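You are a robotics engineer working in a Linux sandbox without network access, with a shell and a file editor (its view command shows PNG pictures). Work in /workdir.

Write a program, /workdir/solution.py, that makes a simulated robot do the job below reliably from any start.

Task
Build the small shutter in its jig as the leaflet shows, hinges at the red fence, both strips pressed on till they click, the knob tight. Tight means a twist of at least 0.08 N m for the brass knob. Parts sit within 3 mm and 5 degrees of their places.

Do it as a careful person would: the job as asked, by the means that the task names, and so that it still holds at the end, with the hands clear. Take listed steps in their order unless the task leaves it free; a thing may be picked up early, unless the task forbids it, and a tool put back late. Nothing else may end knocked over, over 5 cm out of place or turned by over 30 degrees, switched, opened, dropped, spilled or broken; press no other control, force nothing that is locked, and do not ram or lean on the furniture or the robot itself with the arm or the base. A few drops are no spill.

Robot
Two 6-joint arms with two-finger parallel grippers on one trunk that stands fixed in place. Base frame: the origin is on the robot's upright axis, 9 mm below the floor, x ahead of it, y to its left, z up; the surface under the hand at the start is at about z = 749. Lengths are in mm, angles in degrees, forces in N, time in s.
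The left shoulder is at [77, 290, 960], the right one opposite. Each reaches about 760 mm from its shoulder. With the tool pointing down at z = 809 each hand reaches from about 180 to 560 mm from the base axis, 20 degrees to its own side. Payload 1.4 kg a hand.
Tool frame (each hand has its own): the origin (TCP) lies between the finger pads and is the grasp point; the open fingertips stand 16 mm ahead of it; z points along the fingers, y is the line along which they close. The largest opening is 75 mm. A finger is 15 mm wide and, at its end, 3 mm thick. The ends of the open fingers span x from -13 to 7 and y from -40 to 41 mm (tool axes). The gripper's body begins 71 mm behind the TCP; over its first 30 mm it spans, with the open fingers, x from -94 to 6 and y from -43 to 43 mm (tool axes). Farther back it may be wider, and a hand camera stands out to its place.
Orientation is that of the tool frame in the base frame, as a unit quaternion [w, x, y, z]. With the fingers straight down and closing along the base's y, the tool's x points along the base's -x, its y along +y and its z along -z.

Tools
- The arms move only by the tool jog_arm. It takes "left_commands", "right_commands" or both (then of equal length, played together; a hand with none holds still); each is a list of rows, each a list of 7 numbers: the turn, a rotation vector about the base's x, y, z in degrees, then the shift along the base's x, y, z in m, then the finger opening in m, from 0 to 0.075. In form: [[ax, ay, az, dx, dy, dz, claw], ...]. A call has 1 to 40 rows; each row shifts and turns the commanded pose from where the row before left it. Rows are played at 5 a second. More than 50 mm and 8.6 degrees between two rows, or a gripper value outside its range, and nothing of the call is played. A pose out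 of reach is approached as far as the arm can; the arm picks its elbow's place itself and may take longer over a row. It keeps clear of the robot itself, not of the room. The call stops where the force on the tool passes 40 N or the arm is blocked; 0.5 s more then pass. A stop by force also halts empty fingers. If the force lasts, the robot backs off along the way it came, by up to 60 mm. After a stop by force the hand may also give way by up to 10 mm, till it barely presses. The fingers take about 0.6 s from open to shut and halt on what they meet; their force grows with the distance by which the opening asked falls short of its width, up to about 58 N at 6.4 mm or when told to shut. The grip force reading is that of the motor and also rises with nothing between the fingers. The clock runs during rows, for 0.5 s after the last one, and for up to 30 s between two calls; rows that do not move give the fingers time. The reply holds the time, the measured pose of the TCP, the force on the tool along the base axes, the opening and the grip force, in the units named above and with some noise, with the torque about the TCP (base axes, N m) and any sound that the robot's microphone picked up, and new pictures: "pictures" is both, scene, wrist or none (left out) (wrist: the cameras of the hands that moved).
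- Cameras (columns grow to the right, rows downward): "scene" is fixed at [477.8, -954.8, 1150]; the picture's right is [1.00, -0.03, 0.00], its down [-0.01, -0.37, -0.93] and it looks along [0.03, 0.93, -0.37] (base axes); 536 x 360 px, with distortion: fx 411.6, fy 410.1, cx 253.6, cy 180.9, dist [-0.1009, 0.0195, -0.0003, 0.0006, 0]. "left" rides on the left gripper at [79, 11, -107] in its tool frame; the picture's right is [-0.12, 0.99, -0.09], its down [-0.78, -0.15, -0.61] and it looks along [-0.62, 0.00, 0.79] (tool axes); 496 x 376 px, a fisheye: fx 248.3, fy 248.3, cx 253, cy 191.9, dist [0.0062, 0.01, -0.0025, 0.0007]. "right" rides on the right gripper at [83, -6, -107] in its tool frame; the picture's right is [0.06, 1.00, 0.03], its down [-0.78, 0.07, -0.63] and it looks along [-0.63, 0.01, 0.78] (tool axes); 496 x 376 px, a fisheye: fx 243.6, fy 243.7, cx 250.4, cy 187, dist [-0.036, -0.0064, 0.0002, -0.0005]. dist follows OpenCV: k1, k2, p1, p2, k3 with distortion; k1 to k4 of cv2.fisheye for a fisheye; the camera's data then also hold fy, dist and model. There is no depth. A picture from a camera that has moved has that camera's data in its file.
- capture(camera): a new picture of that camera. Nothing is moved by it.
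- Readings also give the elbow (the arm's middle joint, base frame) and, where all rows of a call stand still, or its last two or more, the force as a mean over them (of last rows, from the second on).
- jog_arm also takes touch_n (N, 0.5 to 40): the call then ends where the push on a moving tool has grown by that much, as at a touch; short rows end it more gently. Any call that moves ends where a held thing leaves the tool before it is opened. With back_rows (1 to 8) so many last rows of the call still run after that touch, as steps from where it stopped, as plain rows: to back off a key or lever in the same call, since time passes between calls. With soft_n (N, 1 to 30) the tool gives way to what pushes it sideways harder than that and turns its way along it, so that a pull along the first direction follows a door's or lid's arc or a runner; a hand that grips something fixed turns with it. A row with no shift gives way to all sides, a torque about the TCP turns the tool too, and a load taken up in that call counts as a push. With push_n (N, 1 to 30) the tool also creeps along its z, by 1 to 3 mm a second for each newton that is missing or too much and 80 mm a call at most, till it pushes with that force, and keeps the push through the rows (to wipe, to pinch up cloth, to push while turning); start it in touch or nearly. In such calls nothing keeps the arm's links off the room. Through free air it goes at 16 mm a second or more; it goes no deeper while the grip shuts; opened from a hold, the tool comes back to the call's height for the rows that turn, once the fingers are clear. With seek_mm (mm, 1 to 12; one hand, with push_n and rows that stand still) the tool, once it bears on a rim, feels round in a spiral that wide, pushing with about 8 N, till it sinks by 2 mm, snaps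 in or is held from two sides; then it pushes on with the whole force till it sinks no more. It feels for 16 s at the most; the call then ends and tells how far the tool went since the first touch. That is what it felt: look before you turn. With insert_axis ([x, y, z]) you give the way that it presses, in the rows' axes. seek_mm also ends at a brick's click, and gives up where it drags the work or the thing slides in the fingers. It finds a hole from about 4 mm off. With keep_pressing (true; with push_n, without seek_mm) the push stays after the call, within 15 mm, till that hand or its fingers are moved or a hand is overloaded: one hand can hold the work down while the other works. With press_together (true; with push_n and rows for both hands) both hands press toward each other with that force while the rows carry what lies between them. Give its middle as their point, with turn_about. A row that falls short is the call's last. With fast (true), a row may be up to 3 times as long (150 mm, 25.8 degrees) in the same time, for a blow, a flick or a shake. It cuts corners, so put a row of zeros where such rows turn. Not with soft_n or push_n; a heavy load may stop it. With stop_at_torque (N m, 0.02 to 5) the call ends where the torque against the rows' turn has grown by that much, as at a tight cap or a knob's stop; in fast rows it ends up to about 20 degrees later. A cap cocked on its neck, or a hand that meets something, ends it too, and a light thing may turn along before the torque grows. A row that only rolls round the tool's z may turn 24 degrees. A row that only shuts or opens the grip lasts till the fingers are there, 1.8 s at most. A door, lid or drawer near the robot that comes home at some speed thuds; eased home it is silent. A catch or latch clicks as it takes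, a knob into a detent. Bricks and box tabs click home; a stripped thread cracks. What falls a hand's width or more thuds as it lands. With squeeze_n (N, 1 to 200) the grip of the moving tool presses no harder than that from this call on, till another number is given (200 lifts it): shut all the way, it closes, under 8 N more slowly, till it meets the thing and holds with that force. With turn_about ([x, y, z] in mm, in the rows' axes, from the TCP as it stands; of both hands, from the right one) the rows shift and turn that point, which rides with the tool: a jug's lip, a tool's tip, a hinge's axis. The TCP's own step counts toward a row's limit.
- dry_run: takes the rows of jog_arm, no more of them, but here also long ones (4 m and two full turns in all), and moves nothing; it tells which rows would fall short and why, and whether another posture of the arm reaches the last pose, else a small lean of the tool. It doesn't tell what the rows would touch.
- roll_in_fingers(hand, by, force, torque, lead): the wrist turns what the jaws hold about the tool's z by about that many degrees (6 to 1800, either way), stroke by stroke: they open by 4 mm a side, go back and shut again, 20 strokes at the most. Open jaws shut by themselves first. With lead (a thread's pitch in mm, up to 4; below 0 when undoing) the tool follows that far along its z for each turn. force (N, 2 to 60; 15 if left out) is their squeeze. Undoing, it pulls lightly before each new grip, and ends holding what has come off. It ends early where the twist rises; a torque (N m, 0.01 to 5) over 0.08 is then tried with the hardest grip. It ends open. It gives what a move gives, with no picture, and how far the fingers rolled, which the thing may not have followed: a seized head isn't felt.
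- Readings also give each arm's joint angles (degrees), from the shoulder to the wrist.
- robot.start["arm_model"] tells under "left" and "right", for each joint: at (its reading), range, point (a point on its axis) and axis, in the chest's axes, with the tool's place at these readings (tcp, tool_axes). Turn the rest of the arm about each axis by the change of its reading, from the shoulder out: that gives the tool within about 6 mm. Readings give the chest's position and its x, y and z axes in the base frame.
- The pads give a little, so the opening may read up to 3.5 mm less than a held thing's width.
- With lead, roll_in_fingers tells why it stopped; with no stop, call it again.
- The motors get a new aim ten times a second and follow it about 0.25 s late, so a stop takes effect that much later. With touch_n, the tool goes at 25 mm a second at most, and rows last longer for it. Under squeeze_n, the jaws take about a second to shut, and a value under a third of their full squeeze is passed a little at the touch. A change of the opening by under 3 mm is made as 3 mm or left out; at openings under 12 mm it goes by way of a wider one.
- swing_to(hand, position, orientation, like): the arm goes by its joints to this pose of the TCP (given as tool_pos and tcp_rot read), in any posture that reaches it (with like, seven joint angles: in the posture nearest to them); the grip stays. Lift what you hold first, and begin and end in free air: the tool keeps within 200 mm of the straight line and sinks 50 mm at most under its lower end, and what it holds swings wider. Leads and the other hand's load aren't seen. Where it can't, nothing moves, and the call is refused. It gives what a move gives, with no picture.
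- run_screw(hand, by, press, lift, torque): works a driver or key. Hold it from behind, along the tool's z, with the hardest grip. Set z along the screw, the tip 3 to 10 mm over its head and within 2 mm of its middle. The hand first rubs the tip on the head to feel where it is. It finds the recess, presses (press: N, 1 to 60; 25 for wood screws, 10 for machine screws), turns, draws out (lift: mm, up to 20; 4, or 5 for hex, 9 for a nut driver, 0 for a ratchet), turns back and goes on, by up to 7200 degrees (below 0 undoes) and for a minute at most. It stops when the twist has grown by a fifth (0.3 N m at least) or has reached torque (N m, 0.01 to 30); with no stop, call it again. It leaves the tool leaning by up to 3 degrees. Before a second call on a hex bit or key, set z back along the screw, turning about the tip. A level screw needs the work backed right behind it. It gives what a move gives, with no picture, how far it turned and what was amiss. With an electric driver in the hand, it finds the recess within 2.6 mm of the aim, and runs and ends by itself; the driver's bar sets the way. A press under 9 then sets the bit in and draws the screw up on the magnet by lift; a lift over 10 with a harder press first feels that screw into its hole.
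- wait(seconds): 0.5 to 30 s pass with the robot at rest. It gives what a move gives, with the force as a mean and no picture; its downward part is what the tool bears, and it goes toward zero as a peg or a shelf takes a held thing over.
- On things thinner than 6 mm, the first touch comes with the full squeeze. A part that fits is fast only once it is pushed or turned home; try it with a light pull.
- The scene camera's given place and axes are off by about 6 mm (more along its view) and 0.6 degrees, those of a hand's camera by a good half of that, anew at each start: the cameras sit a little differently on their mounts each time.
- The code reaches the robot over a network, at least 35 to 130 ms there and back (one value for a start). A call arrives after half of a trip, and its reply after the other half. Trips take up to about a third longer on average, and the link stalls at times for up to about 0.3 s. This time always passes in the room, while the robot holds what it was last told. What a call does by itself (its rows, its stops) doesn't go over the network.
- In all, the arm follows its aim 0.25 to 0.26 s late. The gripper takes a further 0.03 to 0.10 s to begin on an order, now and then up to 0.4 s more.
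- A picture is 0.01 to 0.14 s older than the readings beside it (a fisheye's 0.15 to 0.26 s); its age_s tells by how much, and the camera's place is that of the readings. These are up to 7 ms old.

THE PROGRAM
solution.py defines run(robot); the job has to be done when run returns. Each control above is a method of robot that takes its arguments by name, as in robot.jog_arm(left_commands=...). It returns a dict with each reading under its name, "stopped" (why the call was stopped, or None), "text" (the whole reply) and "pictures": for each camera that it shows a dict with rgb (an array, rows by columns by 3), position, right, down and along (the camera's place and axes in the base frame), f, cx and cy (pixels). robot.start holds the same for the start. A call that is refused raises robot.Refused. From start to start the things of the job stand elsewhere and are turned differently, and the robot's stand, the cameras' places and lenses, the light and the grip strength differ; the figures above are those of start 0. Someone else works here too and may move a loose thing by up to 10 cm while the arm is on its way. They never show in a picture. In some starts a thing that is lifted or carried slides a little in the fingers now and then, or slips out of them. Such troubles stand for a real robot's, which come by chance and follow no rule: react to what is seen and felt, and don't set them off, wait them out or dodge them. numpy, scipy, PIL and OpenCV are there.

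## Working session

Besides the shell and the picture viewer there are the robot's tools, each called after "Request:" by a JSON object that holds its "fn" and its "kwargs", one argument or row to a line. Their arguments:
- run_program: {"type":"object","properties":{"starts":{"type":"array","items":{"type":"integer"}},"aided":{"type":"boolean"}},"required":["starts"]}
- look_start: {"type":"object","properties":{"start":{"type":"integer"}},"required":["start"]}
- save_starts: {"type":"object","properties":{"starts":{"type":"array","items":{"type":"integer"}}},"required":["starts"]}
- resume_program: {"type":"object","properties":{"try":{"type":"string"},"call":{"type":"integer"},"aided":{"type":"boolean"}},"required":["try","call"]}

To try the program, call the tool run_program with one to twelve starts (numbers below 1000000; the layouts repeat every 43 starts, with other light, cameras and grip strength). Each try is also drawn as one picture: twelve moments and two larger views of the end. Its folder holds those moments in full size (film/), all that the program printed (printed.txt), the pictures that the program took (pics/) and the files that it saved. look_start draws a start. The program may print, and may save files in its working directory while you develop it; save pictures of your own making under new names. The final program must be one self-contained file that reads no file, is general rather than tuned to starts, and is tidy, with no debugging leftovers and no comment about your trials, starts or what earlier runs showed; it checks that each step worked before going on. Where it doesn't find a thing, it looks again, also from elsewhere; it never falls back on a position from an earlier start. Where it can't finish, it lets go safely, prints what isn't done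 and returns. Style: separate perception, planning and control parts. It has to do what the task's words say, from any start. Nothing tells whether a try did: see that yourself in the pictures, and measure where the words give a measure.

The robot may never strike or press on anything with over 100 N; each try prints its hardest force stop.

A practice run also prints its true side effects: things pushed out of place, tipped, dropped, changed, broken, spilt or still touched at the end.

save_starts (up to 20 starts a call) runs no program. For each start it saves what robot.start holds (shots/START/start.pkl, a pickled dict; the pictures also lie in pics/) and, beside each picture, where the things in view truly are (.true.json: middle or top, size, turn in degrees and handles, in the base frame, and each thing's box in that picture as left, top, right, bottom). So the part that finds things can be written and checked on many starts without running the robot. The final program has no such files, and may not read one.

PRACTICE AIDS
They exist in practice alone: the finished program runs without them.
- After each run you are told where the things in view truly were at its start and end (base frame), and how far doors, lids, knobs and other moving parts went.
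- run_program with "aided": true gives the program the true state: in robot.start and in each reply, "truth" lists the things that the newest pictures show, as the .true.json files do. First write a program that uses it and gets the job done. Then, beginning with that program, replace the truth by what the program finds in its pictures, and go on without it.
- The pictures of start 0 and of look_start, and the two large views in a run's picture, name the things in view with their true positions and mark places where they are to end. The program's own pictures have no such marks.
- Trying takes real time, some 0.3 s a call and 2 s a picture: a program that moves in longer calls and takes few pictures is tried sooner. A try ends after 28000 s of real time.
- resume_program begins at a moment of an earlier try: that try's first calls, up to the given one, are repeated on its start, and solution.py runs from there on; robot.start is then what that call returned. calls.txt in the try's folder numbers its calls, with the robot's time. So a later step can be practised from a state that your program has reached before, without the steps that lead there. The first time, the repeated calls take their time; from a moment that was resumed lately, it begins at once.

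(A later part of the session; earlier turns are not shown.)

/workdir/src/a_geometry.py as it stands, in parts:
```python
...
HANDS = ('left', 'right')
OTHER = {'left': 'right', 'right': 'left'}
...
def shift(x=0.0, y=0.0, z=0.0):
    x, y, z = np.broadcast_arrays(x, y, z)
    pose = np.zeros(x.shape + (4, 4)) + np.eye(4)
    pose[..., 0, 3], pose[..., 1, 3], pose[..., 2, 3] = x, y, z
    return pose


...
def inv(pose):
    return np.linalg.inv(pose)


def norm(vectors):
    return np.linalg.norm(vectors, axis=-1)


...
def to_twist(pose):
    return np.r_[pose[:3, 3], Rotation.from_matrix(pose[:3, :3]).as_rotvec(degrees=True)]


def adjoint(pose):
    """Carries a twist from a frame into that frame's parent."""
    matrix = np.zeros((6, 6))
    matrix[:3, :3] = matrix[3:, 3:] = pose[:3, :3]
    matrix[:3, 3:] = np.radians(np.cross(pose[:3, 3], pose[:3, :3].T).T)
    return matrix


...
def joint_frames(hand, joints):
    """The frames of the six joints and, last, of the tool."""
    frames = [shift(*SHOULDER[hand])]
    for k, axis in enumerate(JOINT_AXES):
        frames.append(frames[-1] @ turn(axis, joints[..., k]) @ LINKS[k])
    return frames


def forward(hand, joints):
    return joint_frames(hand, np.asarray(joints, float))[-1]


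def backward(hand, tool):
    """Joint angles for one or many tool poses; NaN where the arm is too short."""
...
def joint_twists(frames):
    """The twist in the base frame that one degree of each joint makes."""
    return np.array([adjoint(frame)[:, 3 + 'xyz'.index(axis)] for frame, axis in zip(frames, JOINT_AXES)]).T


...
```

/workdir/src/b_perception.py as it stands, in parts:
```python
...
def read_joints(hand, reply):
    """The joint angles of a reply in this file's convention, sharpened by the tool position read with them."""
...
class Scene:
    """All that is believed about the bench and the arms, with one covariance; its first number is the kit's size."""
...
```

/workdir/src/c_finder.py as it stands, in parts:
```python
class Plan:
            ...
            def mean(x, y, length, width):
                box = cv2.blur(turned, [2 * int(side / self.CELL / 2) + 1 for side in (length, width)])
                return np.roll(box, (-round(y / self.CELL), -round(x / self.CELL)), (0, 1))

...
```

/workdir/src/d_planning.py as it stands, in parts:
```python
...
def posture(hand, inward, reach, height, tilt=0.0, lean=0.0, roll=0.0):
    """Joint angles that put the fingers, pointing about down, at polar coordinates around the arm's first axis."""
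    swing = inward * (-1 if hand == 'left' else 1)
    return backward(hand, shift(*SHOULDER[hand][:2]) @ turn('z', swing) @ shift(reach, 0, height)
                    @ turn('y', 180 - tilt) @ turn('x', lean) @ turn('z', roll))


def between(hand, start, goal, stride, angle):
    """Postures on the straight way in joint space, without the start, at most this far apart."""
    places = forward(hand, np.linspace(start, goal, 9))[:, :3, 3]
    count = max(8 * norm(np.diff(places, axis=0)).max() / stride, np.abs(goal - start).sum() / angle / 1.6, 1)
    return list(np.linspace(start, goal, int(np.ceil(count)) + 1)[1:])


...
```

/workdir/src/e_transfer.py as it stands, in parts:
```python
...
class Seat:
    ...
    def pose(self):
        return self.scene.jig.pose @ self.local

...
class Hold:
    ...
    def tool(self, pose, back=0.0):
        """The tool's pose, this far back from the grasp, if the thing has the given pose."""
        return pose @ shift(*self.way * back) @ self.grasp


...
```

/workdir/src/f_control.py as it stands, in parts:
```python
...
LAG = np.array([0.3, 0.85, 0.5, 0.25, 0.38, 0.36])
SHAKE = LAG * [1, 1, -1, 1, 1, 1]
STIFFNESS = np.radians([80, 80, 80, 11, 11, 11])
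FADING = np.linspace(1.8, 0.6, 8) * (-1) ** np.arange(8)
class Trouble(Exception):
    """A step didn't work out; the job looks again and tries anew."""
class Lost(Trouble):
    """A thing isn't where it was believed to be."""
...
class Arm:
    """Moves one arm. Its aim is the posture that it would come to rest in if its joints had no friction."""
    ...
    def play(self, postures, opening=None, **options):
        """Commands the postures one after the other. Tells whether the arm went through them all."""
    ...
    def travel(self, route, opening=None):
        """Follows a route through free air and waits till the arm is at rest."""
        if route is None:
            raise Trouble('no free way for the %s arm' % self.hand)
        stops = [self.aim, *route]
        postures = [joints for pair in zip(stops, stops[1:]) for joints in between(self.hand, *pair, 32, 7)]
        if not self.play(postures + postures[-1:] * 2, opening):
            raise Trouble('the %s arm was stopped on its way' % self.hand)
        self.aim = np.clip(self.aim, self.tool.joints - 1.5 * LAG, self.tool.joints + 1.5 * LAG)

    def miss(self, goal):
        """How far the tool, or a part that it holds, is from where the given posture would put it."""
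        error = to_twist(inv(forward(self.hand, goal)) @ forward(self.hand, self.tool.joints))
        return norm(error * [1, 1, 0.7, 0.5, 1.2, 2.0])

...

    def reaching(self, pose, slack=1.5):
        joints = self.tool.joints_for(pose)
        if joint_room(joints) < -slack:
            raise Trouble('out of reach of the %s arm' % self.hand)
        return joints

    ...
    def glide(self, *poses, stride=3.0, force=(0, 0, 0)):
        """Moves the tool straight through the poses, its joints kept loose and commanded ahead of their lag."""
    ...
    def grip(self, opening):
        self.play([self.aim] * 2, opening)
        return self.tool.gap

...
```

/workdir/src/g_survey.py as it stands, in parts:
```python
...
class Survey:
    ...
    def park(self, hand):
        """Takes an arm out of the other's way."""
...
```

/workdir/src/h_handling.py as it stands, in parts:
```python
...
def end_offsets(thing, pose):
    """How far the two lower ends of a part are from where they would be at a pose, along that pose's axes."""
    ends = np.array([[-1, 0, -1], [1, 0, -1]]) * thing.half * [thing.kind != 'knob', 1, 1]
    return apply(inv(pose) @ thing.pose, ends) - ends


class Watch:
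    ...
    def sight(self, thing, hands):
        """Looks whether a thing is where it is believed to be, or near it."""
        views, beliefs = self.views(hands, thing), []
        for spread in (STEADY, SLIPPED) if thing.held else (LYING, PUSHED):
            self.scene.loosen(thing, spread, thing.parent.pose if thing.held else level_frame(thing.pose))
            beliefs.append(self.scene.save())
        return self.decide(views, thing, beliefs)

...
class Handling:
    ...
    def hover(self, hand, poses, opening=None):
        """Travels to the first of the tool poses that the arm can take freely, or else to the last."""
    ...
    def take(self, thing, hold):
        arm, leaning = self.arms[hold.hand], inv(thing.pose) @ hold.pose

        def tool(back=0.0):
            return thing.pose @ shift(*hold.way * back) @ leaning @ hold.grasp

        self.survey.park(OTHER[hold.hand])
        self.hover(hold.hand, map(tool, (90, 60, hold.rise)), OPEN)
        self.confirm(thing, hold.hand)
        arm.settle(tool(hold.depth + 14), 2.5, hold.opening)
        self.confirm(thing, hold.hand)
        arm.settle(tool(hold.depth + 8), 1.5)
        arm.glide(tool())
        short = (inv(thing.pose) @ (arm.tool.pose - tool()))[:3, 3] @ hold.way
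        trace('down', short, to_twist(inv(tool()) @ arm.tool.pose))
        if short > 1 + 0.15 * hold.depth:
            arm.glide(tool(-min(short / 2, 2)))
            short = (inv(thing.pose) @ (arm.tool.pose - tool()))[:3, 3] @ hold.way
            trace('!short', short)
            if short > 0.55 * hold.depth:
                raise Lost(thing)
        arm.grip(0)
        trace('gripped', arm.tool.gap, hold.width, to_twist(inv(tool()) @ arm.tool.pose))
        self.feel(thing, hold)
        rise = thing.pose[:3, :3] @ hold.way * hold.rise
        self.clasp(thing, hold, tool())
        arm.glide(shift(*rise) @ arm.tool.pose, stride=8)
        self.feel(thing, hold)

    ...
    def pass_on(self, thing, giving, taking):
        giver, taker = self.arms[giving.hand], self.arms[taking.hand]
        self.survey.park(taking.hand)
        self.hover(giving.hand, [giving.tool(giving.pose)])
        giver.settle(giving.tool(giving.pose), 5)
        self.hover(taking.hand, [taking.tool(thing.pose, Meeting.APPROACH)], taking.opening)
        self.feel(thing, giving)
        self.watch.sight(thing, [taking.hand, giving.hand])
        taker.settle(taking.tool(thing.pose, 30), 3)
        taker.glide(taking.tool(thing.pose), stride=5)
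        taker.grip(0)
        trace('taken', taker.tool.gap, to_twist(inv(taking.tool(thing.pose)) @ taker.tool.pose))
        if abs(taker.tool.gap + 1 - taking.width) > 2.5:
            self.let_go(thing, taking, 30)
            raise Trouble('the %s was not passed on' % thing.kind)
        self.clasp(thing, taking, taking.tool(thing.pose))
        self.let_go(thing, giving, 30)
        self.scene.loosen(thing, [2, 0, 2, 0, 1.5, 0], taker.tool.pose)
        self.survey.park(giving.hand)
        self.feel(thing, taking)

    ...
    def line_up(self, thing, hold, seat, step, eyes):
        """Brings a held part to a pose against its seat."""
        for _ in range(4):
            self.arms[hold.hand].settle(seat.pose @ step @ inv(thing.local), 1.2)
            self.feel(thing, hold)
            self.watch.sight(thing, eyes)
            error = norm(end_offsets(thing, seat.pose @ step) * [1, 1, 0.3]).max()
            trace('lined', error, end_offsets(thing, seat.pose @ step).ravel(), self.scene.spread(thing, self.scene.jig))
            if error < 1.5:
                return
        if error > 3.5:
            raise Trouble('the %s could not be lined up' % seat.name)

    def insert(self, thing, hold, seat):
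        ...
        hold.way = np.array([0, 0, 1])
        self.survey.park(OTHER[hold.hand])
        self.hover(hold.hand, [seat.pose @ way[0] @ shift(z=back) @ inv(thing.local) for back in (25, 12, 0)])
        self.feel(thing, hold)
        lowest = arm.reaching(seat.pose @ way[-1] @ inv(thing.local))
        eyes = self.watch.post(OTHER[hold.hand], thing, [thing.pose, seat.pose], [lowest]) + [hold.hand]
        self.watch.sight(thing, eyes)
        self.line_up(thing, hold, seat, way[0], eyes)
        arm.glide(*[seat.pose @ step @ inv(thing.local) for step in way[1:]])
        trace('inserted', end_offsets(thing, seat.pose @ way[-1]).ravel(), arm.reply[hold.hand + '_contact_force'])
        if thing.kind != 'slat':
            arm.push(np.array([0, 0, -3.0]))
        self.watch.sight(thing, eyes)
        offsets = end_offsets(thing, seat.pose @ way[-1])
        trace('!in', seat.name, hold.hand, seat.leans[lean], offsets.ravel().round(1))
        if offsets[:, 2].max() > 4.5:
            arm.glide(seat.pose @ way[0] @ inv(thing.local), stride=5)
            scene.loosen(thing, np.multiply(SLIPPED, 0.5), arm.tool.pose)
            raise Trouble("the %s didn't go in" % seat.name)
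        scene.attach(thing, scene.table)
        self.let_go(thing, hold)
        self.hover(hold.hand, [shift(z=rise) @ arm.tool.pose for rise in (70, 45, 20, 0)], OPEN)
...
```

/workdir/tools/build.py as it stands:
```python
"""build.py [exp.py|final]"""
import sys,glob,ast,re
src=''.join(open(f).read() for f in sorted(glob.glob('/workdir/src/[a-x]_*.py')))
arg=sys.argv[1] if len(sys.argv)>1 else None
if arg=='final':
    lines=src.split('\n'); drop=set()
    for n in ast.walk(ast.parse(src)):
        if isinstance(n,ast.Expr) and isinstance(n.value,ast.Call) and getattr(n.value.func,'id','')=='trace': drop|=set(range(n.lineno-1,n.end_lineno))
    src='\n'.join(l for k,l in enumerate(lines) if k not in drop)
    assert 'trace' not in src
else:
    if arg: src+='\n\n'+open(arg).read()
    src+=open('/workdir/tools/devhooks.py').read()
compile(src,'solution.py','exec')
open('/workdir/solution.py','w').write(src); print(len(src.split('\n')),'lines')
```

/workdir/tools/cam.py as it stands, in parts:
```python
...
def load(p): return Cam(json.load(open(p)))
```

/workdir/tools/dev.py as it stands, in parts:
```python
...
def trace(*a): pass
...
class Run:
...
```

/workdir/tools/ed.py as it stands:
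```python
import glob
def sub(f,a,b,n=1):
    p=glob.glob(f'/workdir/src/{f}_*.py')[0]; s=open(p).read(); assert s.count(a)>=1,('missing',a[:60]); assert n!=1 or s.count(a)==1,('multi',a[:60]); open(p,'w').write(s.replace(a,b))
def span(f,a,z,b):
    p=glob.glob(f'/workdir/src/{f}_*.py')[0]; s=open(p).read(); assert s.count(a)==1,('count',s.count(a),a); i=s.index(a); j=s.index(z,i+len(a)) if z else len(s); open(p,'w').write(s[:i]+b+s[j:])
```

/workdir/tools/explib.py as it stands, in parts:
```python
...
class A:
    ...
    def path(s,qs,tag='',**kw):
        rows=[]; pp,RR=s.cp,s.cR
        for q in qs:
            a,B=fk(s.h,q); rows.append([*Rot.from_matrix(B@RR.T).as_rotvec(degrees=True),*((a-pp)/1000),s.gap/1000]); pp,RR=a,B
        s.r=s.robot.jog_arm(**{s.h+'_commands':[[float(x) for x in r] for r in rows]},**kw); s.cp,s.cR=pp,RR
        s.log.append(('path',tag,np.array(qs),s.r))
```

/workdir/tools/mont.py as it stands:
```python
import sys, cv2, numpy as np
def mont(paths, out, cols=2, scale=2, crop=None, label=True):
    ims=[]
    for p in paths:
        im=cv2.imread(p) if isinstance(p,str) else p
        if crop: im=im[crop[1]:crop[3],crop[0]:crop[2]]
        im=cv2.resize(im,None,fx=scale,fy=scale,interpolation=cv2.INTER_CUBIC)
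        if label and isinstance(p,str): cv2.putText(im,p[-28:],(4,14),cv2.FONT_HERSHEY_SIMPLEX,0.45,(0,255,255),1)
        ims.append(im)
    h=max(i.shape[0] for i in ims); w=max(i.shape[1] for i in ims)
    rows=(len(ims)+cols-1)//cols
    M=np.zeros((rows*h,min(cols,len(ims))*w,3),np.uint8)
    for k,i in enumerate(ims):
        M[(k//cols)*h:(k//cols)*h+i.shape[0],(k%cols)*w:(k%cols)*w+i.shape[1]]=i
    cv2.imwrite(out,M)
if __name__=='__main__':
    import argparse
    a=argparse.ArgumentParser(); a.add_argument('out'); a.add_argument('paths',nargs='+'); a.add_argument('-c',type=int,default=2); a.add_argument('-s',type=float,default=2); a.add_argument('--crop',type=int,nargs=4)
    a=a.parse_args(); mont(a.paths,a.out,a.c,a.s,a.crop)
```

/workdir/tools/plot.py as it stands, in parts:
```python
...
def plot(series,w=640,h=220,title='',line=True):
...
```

View /workdir/view/o.png

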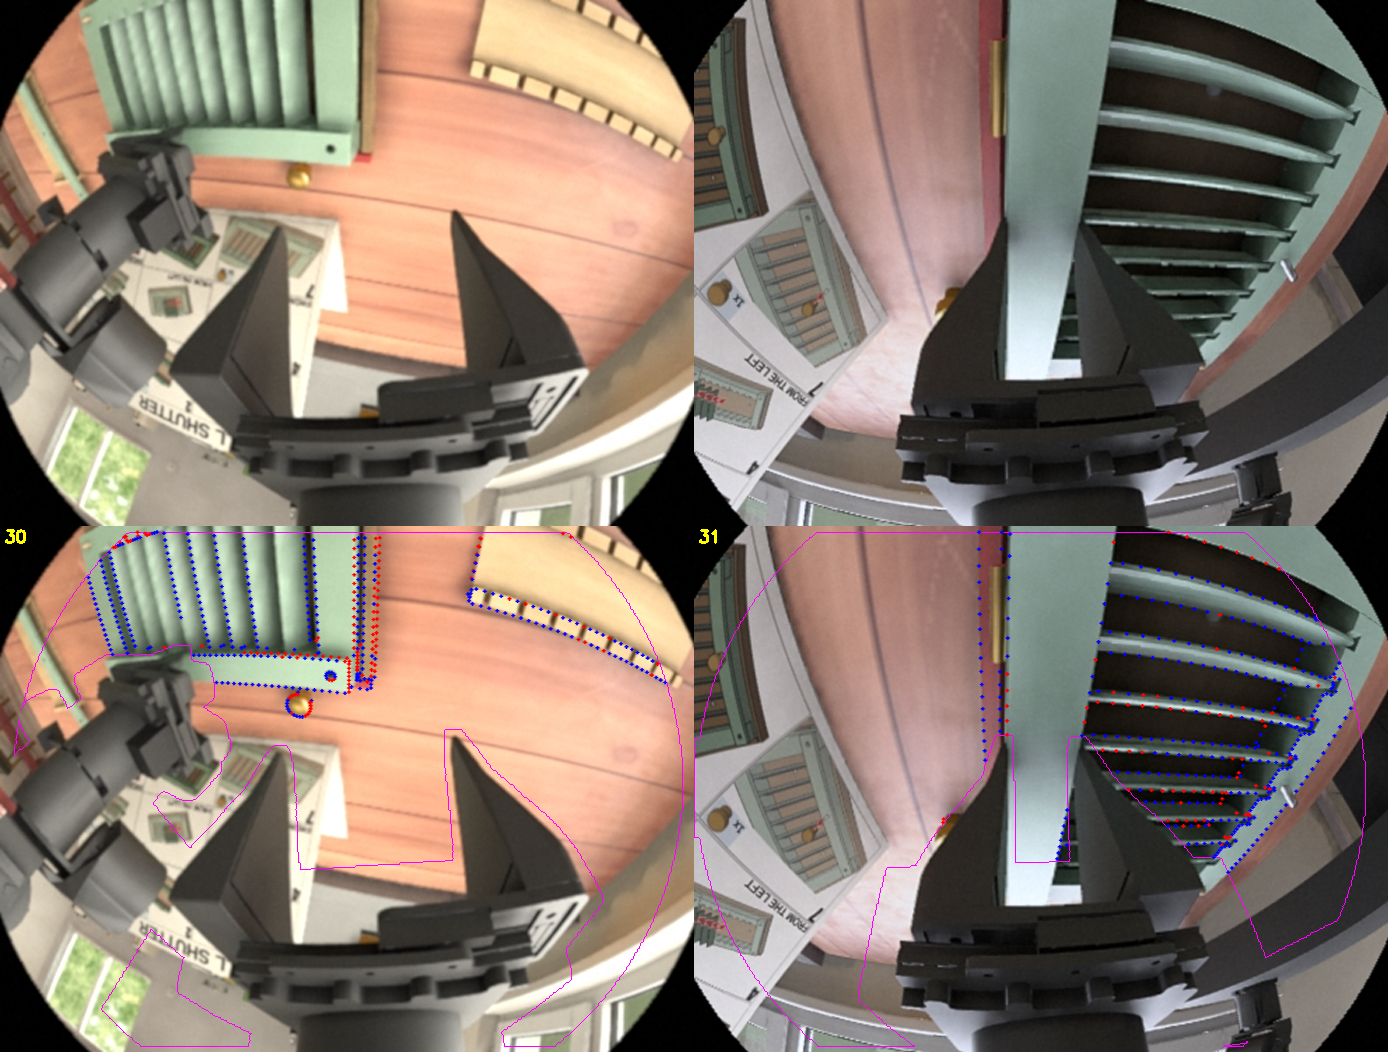

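```bash
cd /workdir && cat > tools/cmd.py <<'E'
exec(open('/workdir/tools/dev.py').read())
def history(R,h):
    q=read_joints(h,R.calls[0][2] if 'time_s' in R.calls[0][2] else R.start); C=None; out=[]
    for i,(n,kw,r) in enumerate(R.calls,1):
        if h+'_commands' not in kw: continue
        q=read_joints(h,r); Cs=[]
        if C is None or r['stopped']: C=forward(h,q)
        else:
            for row in kw[h+'_commands']:
                C=C.copy(); C[:3,:3]=Rotation.from_rotvec(row[:3],degrees=True).as_matrix()@C[:3,:3]; C[:3,3]+=1000*np.array(row[3:6]); Cs.append(C)
        out.append((i,Cs,C,q,r))
    return out
if __name__=='__main__':
    R=Run(sys.argv[1]); h=sys.argv[2]; t=0
    for i,Cs,C,q,r in history(R,h):
        if int(sys.argv[3])<=i<=int(sys.argv[4]): print(i,len(Cs),'%.1f'%(r['time_s']-t),q.round(),q-backward(h,C),(forward(h,q)-C)[:3,3].round(1))
        t=r['time_s']
E
python3 tools/cmd.py 020_start16 right 0 40; python3 - <<'E'
import re,numpy as np,glob
exec(open('/workdir/tools/dev.py').read())
A=[]
for n in ('012_start16','018_start16','019_start16','020_start16'):
    R=Run(n)
    for l in open(R.dir+'/trace.txt'):
        m=re.match(r'(\d+)\|\d+ settle (\w+) ([\d.]+) \[(.*)\]',l)
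        if m: A.append(np.r_[read_joints(m[2],R.calls[int(m[1])-1][2])[2],float(m[3]),list(map(float,m[4].split()))])
A=np.array(A)
for a,b in ((20,45),(45,60),(60,75),(75,90),(90,110),(110,140)):
    x=A[(A[:,0]>a)&(A[:,0]<b)]; print(a,b,len(x),np.sqrt((x[:,1:]**2).mean(0)))
E
```

```text
2 0 875.7 [-10.  42.  73.  53.  -7. -26.] [-0. -0.  0. -0. -0. -0.] [0. 0. 0.]
4 14 3.5 [-10.  48.  79.  40.  -7. -27.] [ 0.22  0.83 -0.77  0.37 -0.14 -0.39] [ 1.1  1.7 -3.2]
5 10 2.6 [-10.  48.  79.  40.  -7. -27.] [ 0.19  0.99 -0.65 -0.16 -0.2  -0.3 ] [ 2.1  1.6 -4.8]
7 10 2.8 [-10.  49.  79.  39.  -7. -27.] [ 0.37  1.05 -0.82  0.15 -0.17 -0.33] [ 1.8  3.  -4.7]
8 9 2.4 [-10.  50.  80.  37.  -7. -27.] [ 0.4   0.93 -0.71 -0.1  -0.23 -0.5 ] [ 2.6  3.2 -4.2]
9 2 1.3 [-10.  50.  79.  37.  -7. -27.] [ 0.35  0.95 -1.06  0.39 -0.24 -0.5 ] [ 2.6  2.8 -3. ]
10 9 2.4 [-10.  48.  77.  43.  -7. -27.] [ 0.4   1.31 -1.1   0.25 -0.2  -0.37] [ 2.5  3.2 -5.4]
11 26 5.8 [ 44.  60.  45.  63. -10. -57.] [-0.26  1.61 -2.92  1.38  0.36 -0.59] [ 5.4  0.1 -0.6]
15 11 6.5 [ 44.  62.  50.  57. -11. -58.] [-0.12  1.91 -2.01  0.45 -0.28 -0.74] [ 2.8  1.9 -7.4]
16 10 2.6 [ 44.  62.  49.  58. -11. -57.] [ 0.03  1.89 -2.85  1.23 -0.35 -0.7 ] [ 2.2  3.6 -3.6]
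17 10 2.6 [ 44.  62.  49.  57. -11. -58.] [-0.07  2.19 -2.49  0.9  -0.34 -0.82] [ 2.2  2.2 -7.7]
18 10 2.5 [ 44.  62.  49.  57. -10. -58.] [-0.01  2.36 -2.2   0.82 -0.07 -0.89] [  1.3   0.9 -10.6]
21 10 2.9 [ 44.  62.  49.  58. -11. -57.] [ 0.03  2.4  -1.89  0.9  -0.19 -0.88] [ -0.6   0.1 -12.5]
22 10 2.6 [ 44.  62.  48.  58. -11. -57.] [-0.11  2.4  -2.79  1.13 -0.21 -0.79] [ 2.6  1.6 -8.2]
23 10 2.6 [ 44.  62.  48.  59. -11. -57.] [-0.06  2.29 -3.52  1.92 -0.14 -0.84] [ 2.8  2.  -4.1]
24 10 2.7 [ 44.  62.  50.  57. -11. -57.] [-0.04  2.49 -2.34  0.79 -0.2  -0.76] [  1.5   1.3 -11. ]
27 7 2.3 [ 44.  62.  50.  56. -11. -57.] [-0.26  2.19 -3.19  1.45 -0.35 -0.87] [ 4.2  1.7 -4.7]
28 7 1.9 [ 44.  62.  50.  56. -11. -58.] [-0.1   1.49 -3.43  1.37 -0.36 -1.05] [5.8 5.2 2.6]
29 2 1.0 [ 44.  62.  50.  57. -11. -58.] [ 0.03  2.35 -2.88  1.51 -0.07 -0.8 ] [ 1.2  1.5 -7.6]
32 6 2.0 [ 44.  62.  50.  57. -10. -57.] [-0.05  2.56 -2.56  0.94 -0.12 -0.9 ] [  2.1   1.3 -10.7]
20 45 13 [2.46 0.09 0.61 1.35 0.84 0.11 0.17]
45 60 24 [2.44 0.1  0.17 0.48 0.39 0.17 0.1 ]
60 75 18 [1.47 0.07 0.18 0.3  0.27 0.11 0.13]
75 90 34 [1.72 0.09 0.18 0.29 0.28 0.17 0.24]
90 110 25 [1.44 0.11 0.12 0.18 0.17 0.2  0.13]
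110 140 28 [1.66 0.14 0.23 0.21 0.49 0.18 0.4 ]
```

```bash
cd /workdir && cat > /tmp/t7.py <<'E'
__name__='x'; exec(open('/workdir/tools/cmd.py').read())
def lag(h,q,r):
    fr=joint_frames(h,q); J=adjoint(shift(*-fr[6][:3,3]))@joint_twists(fr)
    return np.degrees(J[:3].T@r.get(h+'_mean force',r[h+'_contact_force']))/1000+J[3:].T@r[h+'_wrist_torque']
R=Run('020_start16'); h='right'
for i,Cs,C,q,r in history(R,h):
    l=lag(h,q,r)/STIFFNESS; print(i,l,q-l-backward(h,C),to_twist(inv(C)@forward(h,q-l)).round(1))
E
python3 /tmp/t7.py
```

```text
2 [ 0.06  0.57  1.22  6.68 -0.09  0.66] [-0.06 -0.57 -1.22 -6.68  0.09 -0.66] [-33.6 -17.   -6.3   3.8  -7.5  -1.6]
4 [-0.29  0.23  0.67  3.82  0.86  0.29] [ 0.51  0.59 -1.44 -3.45 -1.   -0.68] [-22.5  -4.    2.4   0.9  -4.3  -1.7]
5 [ 0.13  0.71  1.19  5.61 -0.34  0.7 ] [ 0.06  0.29 -1.85 -5.76  0.13 -0.99] [-32.1 -16.5  -1.4   3.4  -6.4  -1.9]
7 [-0.11  0.52  0.9   4.37  0.37  0.23] [ 0.49  0.53 -1.72 -4.22 -0.54 -0.56] [-26.8  -7.6   1.3   1.8  -5.   -1.7]
8 [-0.15  0.26  0.42  1.9   0.23  0.05] [ 0.55  0.67 -1.13 -2.01 -0.45 -0.56] [-14.1  -1.4   3.4   0.6  -2.4  -1.4]
9 [0.02 0.43 0.84 4.17 0.12 0.42] [ 0.33  0.52 -1.91 -3.78 -0.37 -0.92] [-25.7  -9.3   0.4   1.9  -4.7  -1.9]
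10 [-0.06 -0.1  -0.43 -2.6   0.16 -0.2 ] [ 0.45  1.41 -0.67  2.85 -0.36 -0.16] [10.4  9.6  5.9 -2.   3.  -0.1]
11 [-0.12  1.18  1.81 11.34  0.31  1.92] [-0.13  0.44 -4.73 -9.95  0.05 -2.51] [-37.8 -55.4 -18.5  11.9  -7.5  -4.9]
15 [ 0.21 -0.94 -1.13 -5.73 -0.62 -0.82] [-0.33  2.85 -0.88  6.18  0.34  0.08] [23.9 24.7 13.8 -6.4  4.7  1.9]
16 [-0.03  0.22  0.38  2.33 -0.03  0.31] [ 0.07  1.67 -3.22 -1.1  -0.32 -1.02] [ -9.7 -13.3   2.    2.   -1.7  -1.6]
17 [-0.36 -0.41 -0.67 -4.03  0.85 -0.62] [ 0.29  2.6  -1.82  4.93 -1.19 -0.19] [ 8.6 20.3 12.1 -5.4  2.1  0.6]
18 [ 0.02 -0.72 -1.14 -6.78 -0.27 -0.98] [-0.03  3.08 -1.06  7.61  0.2   0.09] [24.6 31.2 14.  -7.8  5.4  1.8]
21 [-0.08 -0.18 -0.83 -6.57  0.18 -1.24] [ 0.12  2.58 -1.06  7.47 -0.37  0.37] [20.1 30.9 11.1 -7.6  4.6  1.9]
22 [ 0.02 -0.14 -0.66 -5.23 -0.21 -0.56] [-0.12  2.53 -2.13  6.36 -0.   -0.24] [16.4 20.   8.  -5.5  3.7  1.1]
23 [ 0.2   0.64  1.1   6.99 -0.59  1.11] [-0.25  1.65 -4.62 -5.07  0.45 -1.95] [-19.9 -37.   -5.1   7.   -3.8  -3.1]
24 [-0.37  0.46  0.62  3.35  0.85  0.54] [ 0.32  2.02 -2.96 -2.56 -1.05 -1.31] [-14.7 -14.2   7.1   2.2  -2.8  -2.3]
27 [-0.04 -0.01 -0.03 -0.18  0.39  0.21] [-0.22  2.2  -3.16  1.64 -0.73 -1.08] [-0.1 -2.6  5.4 -0.9 -0.2 -0.7]
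28 [-0.08 -0.29 -0.54 -3.38  0.27 -0.55] [-0.02  1.79 -2.89  4.76 -0.63 -0.49] [ 5.   9.8  1.6 -3.3  1.4  0.2]
29 [ 0.05  0.87  1.02  5.09 -0.2   0.69] [-0.02  1.48 -3.9  -3.58  0.13 -1.49] [-17.  -27.4  -2.5   5.   -3.1  -2.6]
32 [-0.09 -0.42 -1.04 -7.16  0.41 -1.26] [ 0.03  2.98 -1.52  8.1  -0.53  0.37] [21.4 32.2 11.9 -8.1  4.8  2.1]
```

```bash
cd /workdir && cat > /tmp/t7.py <<'E'
__name__='x'; exec(open('/workdir/tools/cmd.py').read())
R=Run('020_start16'); h='right'
for i,Cs,C,q,r in history(R,h):
    fr=joint_frames(h,q); J=adjoint(shift(*-fr[6][:3,3]))@joint_twists(fr); F=r.get(h+'_mean force',r[h+'_contact_force'])
    l=np.linalg.solve(np.linalg.pinv(np.degrees(J[:3]).T/1000)[:,:3],F)/STIFFNESS[:3]
    print(i,F,r[h+'_wrist_torque'],l,(q-backward(h,C))[:3])
E
python3 /tmp/t7.py
```

```text
2 [-5.15, 1.15, -0.67] [-0.02, -0.01, -0.02] [0.09 0.03 2.19] [-0. -0.  0.]
4 [-3.1, -0.3, 0.4] [-0.02, 0.01, -0.03] [-0.31 -0.03  1.16] [ 0.22  0.83 -0.77]
5 [-4.4, 1.2, -0.6] [-0.01, -0.04, -0.03] [0.18 0.34 1.99] [ 0.19  0.99 -0.65]
7 [-3.4, 0.2, -0.3] [-0.01, 0.01, 0.01] [-0.13  0.22  1.46] [ 0.37  1.05 -0.82]
8 [-1.6, -0.2, -0.2] [0.03, -0.02, 0.01] [-0.17  0.14  0.68] [ 0.4   0.93 -0.71]
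9 [-3.37, 0.66, 0.0] [-0.04, -0.03, -0.02] [0.04 0.17 1.44] [ 0.35  0.95 -1.06]
10 [2.1, -0.5, -0.4] [0.0, 0.02, -0.01] [-0.06  0.08 -0.8 ] [ 0.4   1.31 -1.1 ]
11 [-6.35, -6.26, -1.21] [0.0, -0.04, -0.05] [-0.08  0.14  3.92] [-0.26  1.61 -2.92]
15 [2.9, 3.5, 1.3] [0.0, 0.05, 0.01] [ 0.22 -0.46 -2.16] [-0.12  1.91 -2.01]
16 [-1.3, -1.4, -0.1] [0.03, 0.0, 0.01] [-0.04  0.03  0.81] [ 0.03  1.89 -2.85]
17 [3.0, 1.6, 0.2] [-0.02, 0.02, -0.02] [-0.39 -0.07 -1.41] [-0.07  2.19 -2.49]
18 [3.9, 3.8, 0.4] [0.01, 0.06, 0.0] [ 0.02 -0.15 -2.36] [-0.01  2.36 -2.2 ]
21 [4.0, 3.4, -1.1] [0.01, 0.0, 0.04] [-0.13  0.39 -1.95] [ 0.03  2.4  -1.89]
22 [3.1, 3.1, -0.8] [-0.01, 0.05, -0.04] [ 0.04  0.31 -1.64] [-0.11  2.4  -2.79]
23 [-4.3, -3.4, -0.2] [0.01, 0.02, 0.01] [0.22 0.03 2.31] [-0.06  2.29 -3.52]
24 [-1.3, -2.5, -0.5] [0.01, -0.02, -0.03] [-0.38  0.18  1.22] [-0.04  2.49 -2.34]
27 [0.2, 0.2, 0.0] [-0.07, -0.02, -0.06] [ 0.   -0.   -0.12] [-0.26  2.19 -3.19]
28 [2.2, 1.8, 0.0] [-0.04, 0.02, 0.0] [-0.09 -0.02 -1.18] [-0.1   1.49 -3.43]
29 [-3.0, -2.7, -1.2] [0.03, -0.02, 0.02] [0.05 0.44 1.94] [ 0.03  2.35 -2.88]
32 [4.5, 3.9, -0.5] [-0.07, 0.02, 0.02] [-0.12  0.18 -2.36] [-0.05  2.56 -2.56]
```

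```bash
cd /workdir && cat tools/plot.py; cat > exp/f.py <<'E'
def run(robot):
    scene = Scene(robot.start); arms = {hand: Arm(robot, scene, hand) for hand in HANDS}
    for h in sorted(HANDS, key=lambda hand: -abs(scene.tools[hand].pose[1, 3])): arms[h].travel([posture(h, 0, 290, 960)])
    out = []; rng = np.random.default_rng(0)
    for h, q0 in (('right', [-25., 50, 48, 62, 0, -50]), ('left', [25., 25, 90, 55, 0, 50])):
        arm = arms[h]; q0 = np.array(q0); arm.travel([q0]); c = arm.aim.copy(); st = np.array([.12, .25, -.2, .15, .15, .15])
        def go(tag, rows):
            arm.play(rows); out.append((h, tag, np.array(rows), arm.tool.joints.copy(), arm.reply[h + '_contact_force']))
        for s in [1] * 10 + [-1] * 16 + [1] * 14:
            c = c + s * st; go('stair', [c])
        for k in range(12):
            n = q0 + rng.uniform(1.2, 2, 6) * (-1) ** k * np.sign(st); go('ramp', list(c + (n - c) * np.sin(np.linspace(0, np.pi / 2, 8)[1:, None]) ** 2)); c = n
            go('hold', [c] * 3)
        for name, f in (('d1', FADING), ('d.6', .6 * FADING), ('dl', np.linspace(1.3, .2, 14) * (-1) ** np.arange(14)), ('ds', np.repeat(np.linspace(1.6, .8, 6) * (-1) ** np.arange(6), 2))):
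            for k in range(8):
                c = q0 + rng.normal(0, .3, 6); go(name, [c] + [c + SHAKE * x for x in f] + [c])
    import pickle; pickle.dump(out, open('out.pkl', 'wb'))
E
python3 tools/build.py exp/f.py
```

```text
import numpy as np, cv2
COL=[(200,0,0),(0,0,220),(0,150,0),(0,150,200),(150,0,150),(150,150,0)]
def plot(series,w=640,h=220,title='',line=True):
    im=np.full((h,w,3),255,np.uint8)
    series=[(np.arange(len(s)),np.array(s)) if not isinstance(s,tuple) else (np.array(s[0]),np.array(s[1])) for s in series]
    X=np.concatenate([s[0] for s in series]); Y=np.concatenate([s[1] for s in series])
    x0,x1,y0,y1=X.min(),X.max()+1e-9,Y.min(),Y.max()+1e-9
    f=lambda x,y:(int(45+(x-x0)/(x1-x0)*(w-55)),int(h-15-(y-y0)/(y1-y0)*(h-35)))
    for y in np.linspace(y0,y1,5): cv2.putText(im,'%.2f'%y,(0,f(0,y)[1]+3),0,0.38,(0,0,0)); cv2.line(im,f(x0,y),f(x1,y),(230,230,230))
    for x in np.linspace(x0,x1,5): cv2.putText(im,'%.1f'%x,(f(x,0)[0]-20,h-2),0,0.38,(0,0,0))
    if y0<0<y1: cv2.line(im,f(x0,0),f(x1,0),(120,120,120))
    for k,(x,y) in enumerate(series):
        P=[f(a,b) for a,b in zip(x,y)]
        if line: cv2.polylines(im,[np.array(P)],False,COL[k%6],1,cv2.LINE_AA)
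        for p in P: cv2.circle(im,p,2,COL[k%6],-1)
    cv2.putText(im,title,(50,12),0,0.45,(0,0,0))
    return im
2151 lines
```

Request:
{"fn": "run_program", "kwargs": {
  "starts": [16,40],
  "aided": true
}}

```text
start 16: the program ran to its end; ended at 348 s after 196 calls; force stops 0; side effects: none; picture: runs/021_start16/film.png
truly, at the start (base frame, mm): hinged stile middle [435.0, -230.0, 755.0], turned -164.0 degrees; studded stile middle [393.0, -153.0, 760.0], turned -160.0 degrees; cross rail middle [395.0, 381.0, 745.0], turned 19.0 degrees; cross rail middle [556.0, 395.0, 745.0], turned -54.0 degrees; louver slat middle [238.0, 495.0, 757.0], turned -81.0 degrees; louver slat middle [243.0, 466.0, 757.0], turned -81.0 degrees; louver slat middle [247.0, 438.0, 757.0], turned -81.0 degrees; louver slat middle [252.0, 409.0, 757.0], turned -81.0 degrees; louver slat middle [256.0, 381.0, 757.0], turned -81.0 degrees; louver slat middle [261.0, 352.0, 757.0], turned -81.0 degrees; louver slat middle [266.0, 323.0, 757.0], turned -81.0 degrees; louver slat middle [270.0, 295.0, 757.0], turned -81.0 degrees; two-hole strip middle [542.0, -365.0, 755.0], turned -160.0 degrees; three-hole strip middle [514.0, -296.0, 755.0], turned -154.0 degrees; brass knob middle [472.0, 175.0, 750.0], turned 121.0 degrees; slat rack middle [254.0, 395.0, 746.0], turned -81.0 degrees
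truly, at the end (base frame, mm): hinged stile middle [435.0, -230.0, 755.0], turned -164.0 degrees; studded stile middle [393.0, -153.0, 760.0], turned -160.0 degrees; cross rail middle [395.0, 381.0, 745.0], turned 19.0 degrees; cross rail middle [556.0, 395.0, 745.0], turned -54.0 degrees; louver slat middle [238.0, 495.0, 757.0], turned -81.0 degrees; louver slat middle [243.0, 466.0, 757.0], turned -81.0 degrees; louver slat middle [247.0, 438.0, 757.0], turned -81.0 degrees; louver slat middle [252.0, 409.0, 757.0], turned -81.0 degrees; louver slat middle [256.0, 381.0, 757.0], turned -81.0 degrees; louver slat middle [261.0, 352.0, 757.0], turned -81.0 degrees; louver slat middle [266.0, 323.0, 757.0], turned -81.0 degrees; louver slat middle [270.0, 295.0, 757.0], turned -81.0 degrees; two-hole strip middle [542.0, -365.0, 755.0], turned -160.0 degrees; three-hole strip middle [514.0, -296.0, 755.0], turned -154.0 degrees; brass knob middle [472.0, 175.0, 750.0], turned 121.0 degrees; slat rack middle [254.0, 395.0, 746.0], turned -81.0 degrees
calls 196 pics 0 cpu 1

start 40: the program ran to its end; ended at 343 s after 196 calls; force stops 0; side effects: none; picture: runs/021_start40/film.png
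truly, at the start (base frame, mm): hinged stile middle [635.0, -231.0, 763.0], turned 4.0 degrees; studded stile middle [597.0, -336.0, 768.0], turned -6.0 degrees; cross rail middle [621.0, 325.0, 753.0], turned 174.0 degrees; cross rail middle [691.0, 259.0, 753.0], turned 3.0 degrees; louver slat middle [492.0, 394.0, 765.0], turned -88.0 degrees; louver slat middle [493.0, 364.0, 765.0], turned -88.0 degrees; louver slat middle [494.0, 334.0, 765.0], turned -88.0 degrees; louver slat middle [495.0, 304.0, 765.0], turned -88.0 degrees; louver slat middle [496.0, 273.0, 765.0], turned -88.0 degrees; louver slat middle [497.0, 243.0, 765.0], turned -88.0 degrees; louver slat middle [497.0, 213.0, 765.0], turned -88.0 degrees; louver slat middle [498.0, 183.0, 765.0], turned -88.0 degrees; two-hole strip middle [535.0, -420.0, 762.0], turned -176.0 degrees; three-hole strip middle [526.0, -486.0, 762.0], turned -176.0 degrees; brass knob middle [698.0, -88.0, 758.0], turned 159.0 degrees; strip rest middle [529.0, -450.0, 752.0], turned -93.0 degrees
truly, at the end (base frame, mm): hinged stile middle [635.0, -231.0, 763.0], turned 4.0 degrees; studded stile middle [597.0, -336.0, 768.0], turned -6.0 degrees; cross rail middle [621.0, 325.0, 753.0], turned 174.0 degrees; cross rail middle [691.0, 259.0, 753.0], turned 3.0 degrees; louver slat middle [492.0, 394.0, 765.0], turned -88.0 degrees; louver slat middle [493.0, 364.0, 765.0], turned -88.0 degrees; louver slat middle [494.0, 334.0, 765.0], turned -88.0 degrees; louver slat middle [495.0, 304.0, 765.0], turned -88.0 degrees; louver slat middle [496.0, 273.0, 765.0], turned -88.0 degrees; louver slat middle [497.0, 243.0, 765.0], turned -88.0 degrees; louver slat middle [497.0, 213.0, 765.0], turned -88.0 degrees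; louver slat middle [498.0, 183.0, 765.0], turned -88.0 degrees; two-hole strip middle [535.0, -420.0, 762.0], turned -176.0 degrees; three-hole strip middle [526.0, -486.0, 762.0], turned -176.0 degrees; brass knob middle [698.0, -88.0, 758.0], turned 159.0 degrees; strip rest middle [529.0, -450.0, 752.0], turned -93.0 degrees
calls 196 pics 0 cpu 1
```

```bash
cd /workdir && cat > /tmp/t8.py <<'E'
exec(open('/workdir/tools/dev.py').read()); from plot import plot
ims=[]
for s in (16,40):
  O=pickle.load(open(f'/workdir/runs/021_start{s}/out.pkl','rb'))
  for h in ('right','left'):
    o=[x for x in O if x[0]==h]; C=np.array([x[2][-1] for x in o]); Q=np.array([x[3] for x in o]); tag=np.array([x[1] for x in o])
    if h=='right' or s==16:
      for js in ((0,4,5),(1,),(2,),(3,)): ims.append(plot([(Q-C)[:,j] for j in js],700,170,f'{s} {h} J{np.add(js,1)}'))
    for n in ('d1','d.6','dl','ds'): print(s,h,n,(Q-C)[tag==n].std(0),(forward(h,Q)-forward(h,C))[tag==n][:,:3,3].std(0))
mont(ims,'/workdir/view/o.png',2,1)
E
rm view/o.png; python3 /tmp/t8.py
```

```text
16 right d1 [0.07 0.26 0.32 0.24 0.12 0.12] [0.48 0.37 2.11]
16 right d.6 [0.07 0.17 0.54 0.3  0.1  0.12] [0.97 0.6  3.74]
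16 right dl [0.06 0.14 0.55 0.36 0.09 0.13] [0.78 0.53 2.76]
16 right ds [0.05 0.18 0.35 0.24 0.11 0.09] [0.63 0.48 1.64]
16 left d1 [0.05 0.09 0.18 0.2  0.05 0.11] [0.28 0.39 0.59]
16 left d.6 [0.05 0.2  0.18 0.17 0.08 0.08] [0.52 0.45 1.5 ]
16 left dl [0.06 0.08 0.1  0.13 0.09 0.1 ] [0.51 0.27 0.68]
16 left ds [0.06 0.17 0.22 0.1  0.03 0.09] [0.81 0.5  0.69]
40 right d1 [0.04 0.23 0.41 0.18 0.05 0.09] [0.72 0.54 2.  ]
40 right d.6 [0.08 0.2  0.33 0.23 0.1  0.1 ] [0.53 0.86 1.71]
40 right dl [0.06 0.2  0.46 0.3  0.09 0.05] [0.41 0.54 1.28]
40 right ds [0.04 0.21 0.22 0.17 0.14 0.11] [0.48 0.41 1.47]
40 left d1 [0.05 0.05 0.16 0.14 0.07 0.08] [0.53 0.32 0.74]
40 left d.6 [0.07 0.12 0.13 0.16 0.11 0.09] [0.57 0.58 1.2 ]
40 left dl [0.07 0.11 0.09 0.09 0.07 0.06] [0.49 0.4  0.68]
40 left ds [0.09 0.1  0.2  0.07 0.1  0.11] [0.72 0.45 0.6 ]
```

View /workdir/view/o.png

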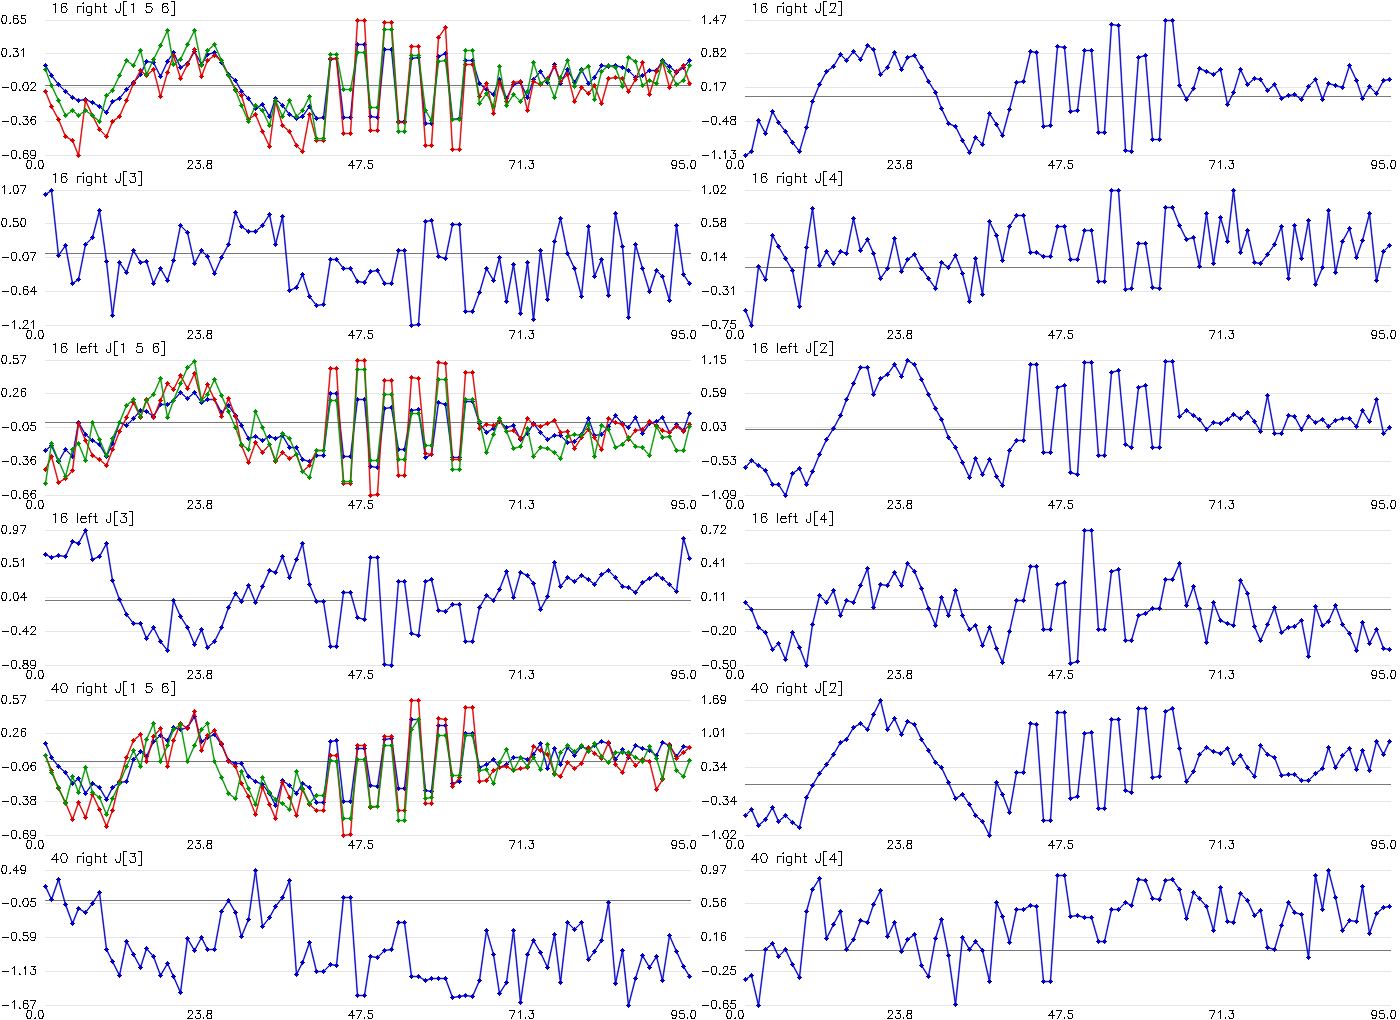

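```bash
cd /workdir
python3 - <<'E'
import sys; sys.path.insert(0,'/workdir/tools')
from ed import *
sub('f',"np.clip(self.aim, self.tool.joints - 1.5 * LAG, self.tool.joints + 1.5 * LAG)","np.clip(self.aim, self.tool.joints - LAG - 1.2, self.tool.joints + LAG + 1.2)")
span('f',"    def miss(self","    def reaching(self",'''    def shake(self, goal, opening=None):
        """Moves to a posture and shakes the joints loose there with a fading to and fro."""
        shaken = [goal + SHAKE * share for share in FADING]
        if not self.play(between(self.hand, self.aim, goal, 12, 5) + shaken + [goal], opening):
            raise Trouble('the %s arm met something' % self.hand)

    def settle(self, pose, sideways=1.0, upward=3.0, opening=None):
        """Brings the tool to a pose in free air, within the tolerances if it can, and learns from what it misses by."""
        goal = self.reaching(pose)
        wanted = forward(self.hand, goal)
        for gain in (0.45, 0.35, 0.3, 0.3):
            self.shake(goal, opening)
            self.aim = goal + gain * (self.tool.joints - goal)
            reached = forward(self.hand, self.tool.joints)
            off, turned = (reached - wanted)[:3, 3], to_twist(reached @ inv(wanted))[5]
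            trace('settle', self.hand, goal[2].round(), off, turned)
            if norm([*off[:2], 2 * turned]) < sideways and abs(off[2]) < upward:
                return

''')
sub('h',"arm.settle(tool(hold.depth + 14), 2.5, hold.opening)","arm.settle(tool(hold.depth + 14), 2.5, 4, hold.opening)")
span('h',"        arm.settle(tool(hold.depth + 8), 1.5)","        arm.grip(0)\n        trace('gripped'",'''        arm.settle(tool(hold.depth + 9), 1.5)
        arm.glide(tool())
        trace('down', short(), to_twist(inv(tool()) @ arm.tool.pose))
        if 0.7 + 0.15 * hold.depth < abs(short()) < 9:
            arm.settle(tool(), 2.5, 0.7 + 0.15 * hold.depth)
        if short() > 0.6 * hold.depth:
            trace('!short', short())
            raise Lost(thing)
''')
sub('h',"""        self.survey.park(OTHER[hold.hand])
        self.hover(hold.hand, map(""","""        def short():
            return (inv(thing.pose) @ (arm.tool.pose - tool()))[:3, 3] @ hold.way

        self.survey.park(OTHER[hold.hand])
        self.hover(hold.hand, map(""")
sub('h',"giver.settle(giving.tool(giving.pose), 5)","giver.settle(giving.tool(giving.pose), 5, 5)")
sub('h',"* [1, 1, 0.3]).max()","* [1, 1, 0.2]).max()")
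span('h',"        arm.glide(*[seat.pose @ step @ inv(thing.local) for step in way[1:]])","        self.watch.sight(thing, eyes)\n        offsets",'''        arm.glide(*[seat.pose @ step @ inv(thing.local) for step in way[1:]])
        for past in (2, 5):
            trace('inserted', end_offsets(thing, seat.pose @ way[-1]).ravel())
            if end_offsets(thing, seat.pose @ way[-1])[:, 2].max() > 2:
                arm.shake(arm.reaching(seat.pose @ shift(z=-past) @ way[-1] @ inv(thing.local)))
''')
E
python3 tools/build.py exp/e.py
```

```text
2160 lines
```

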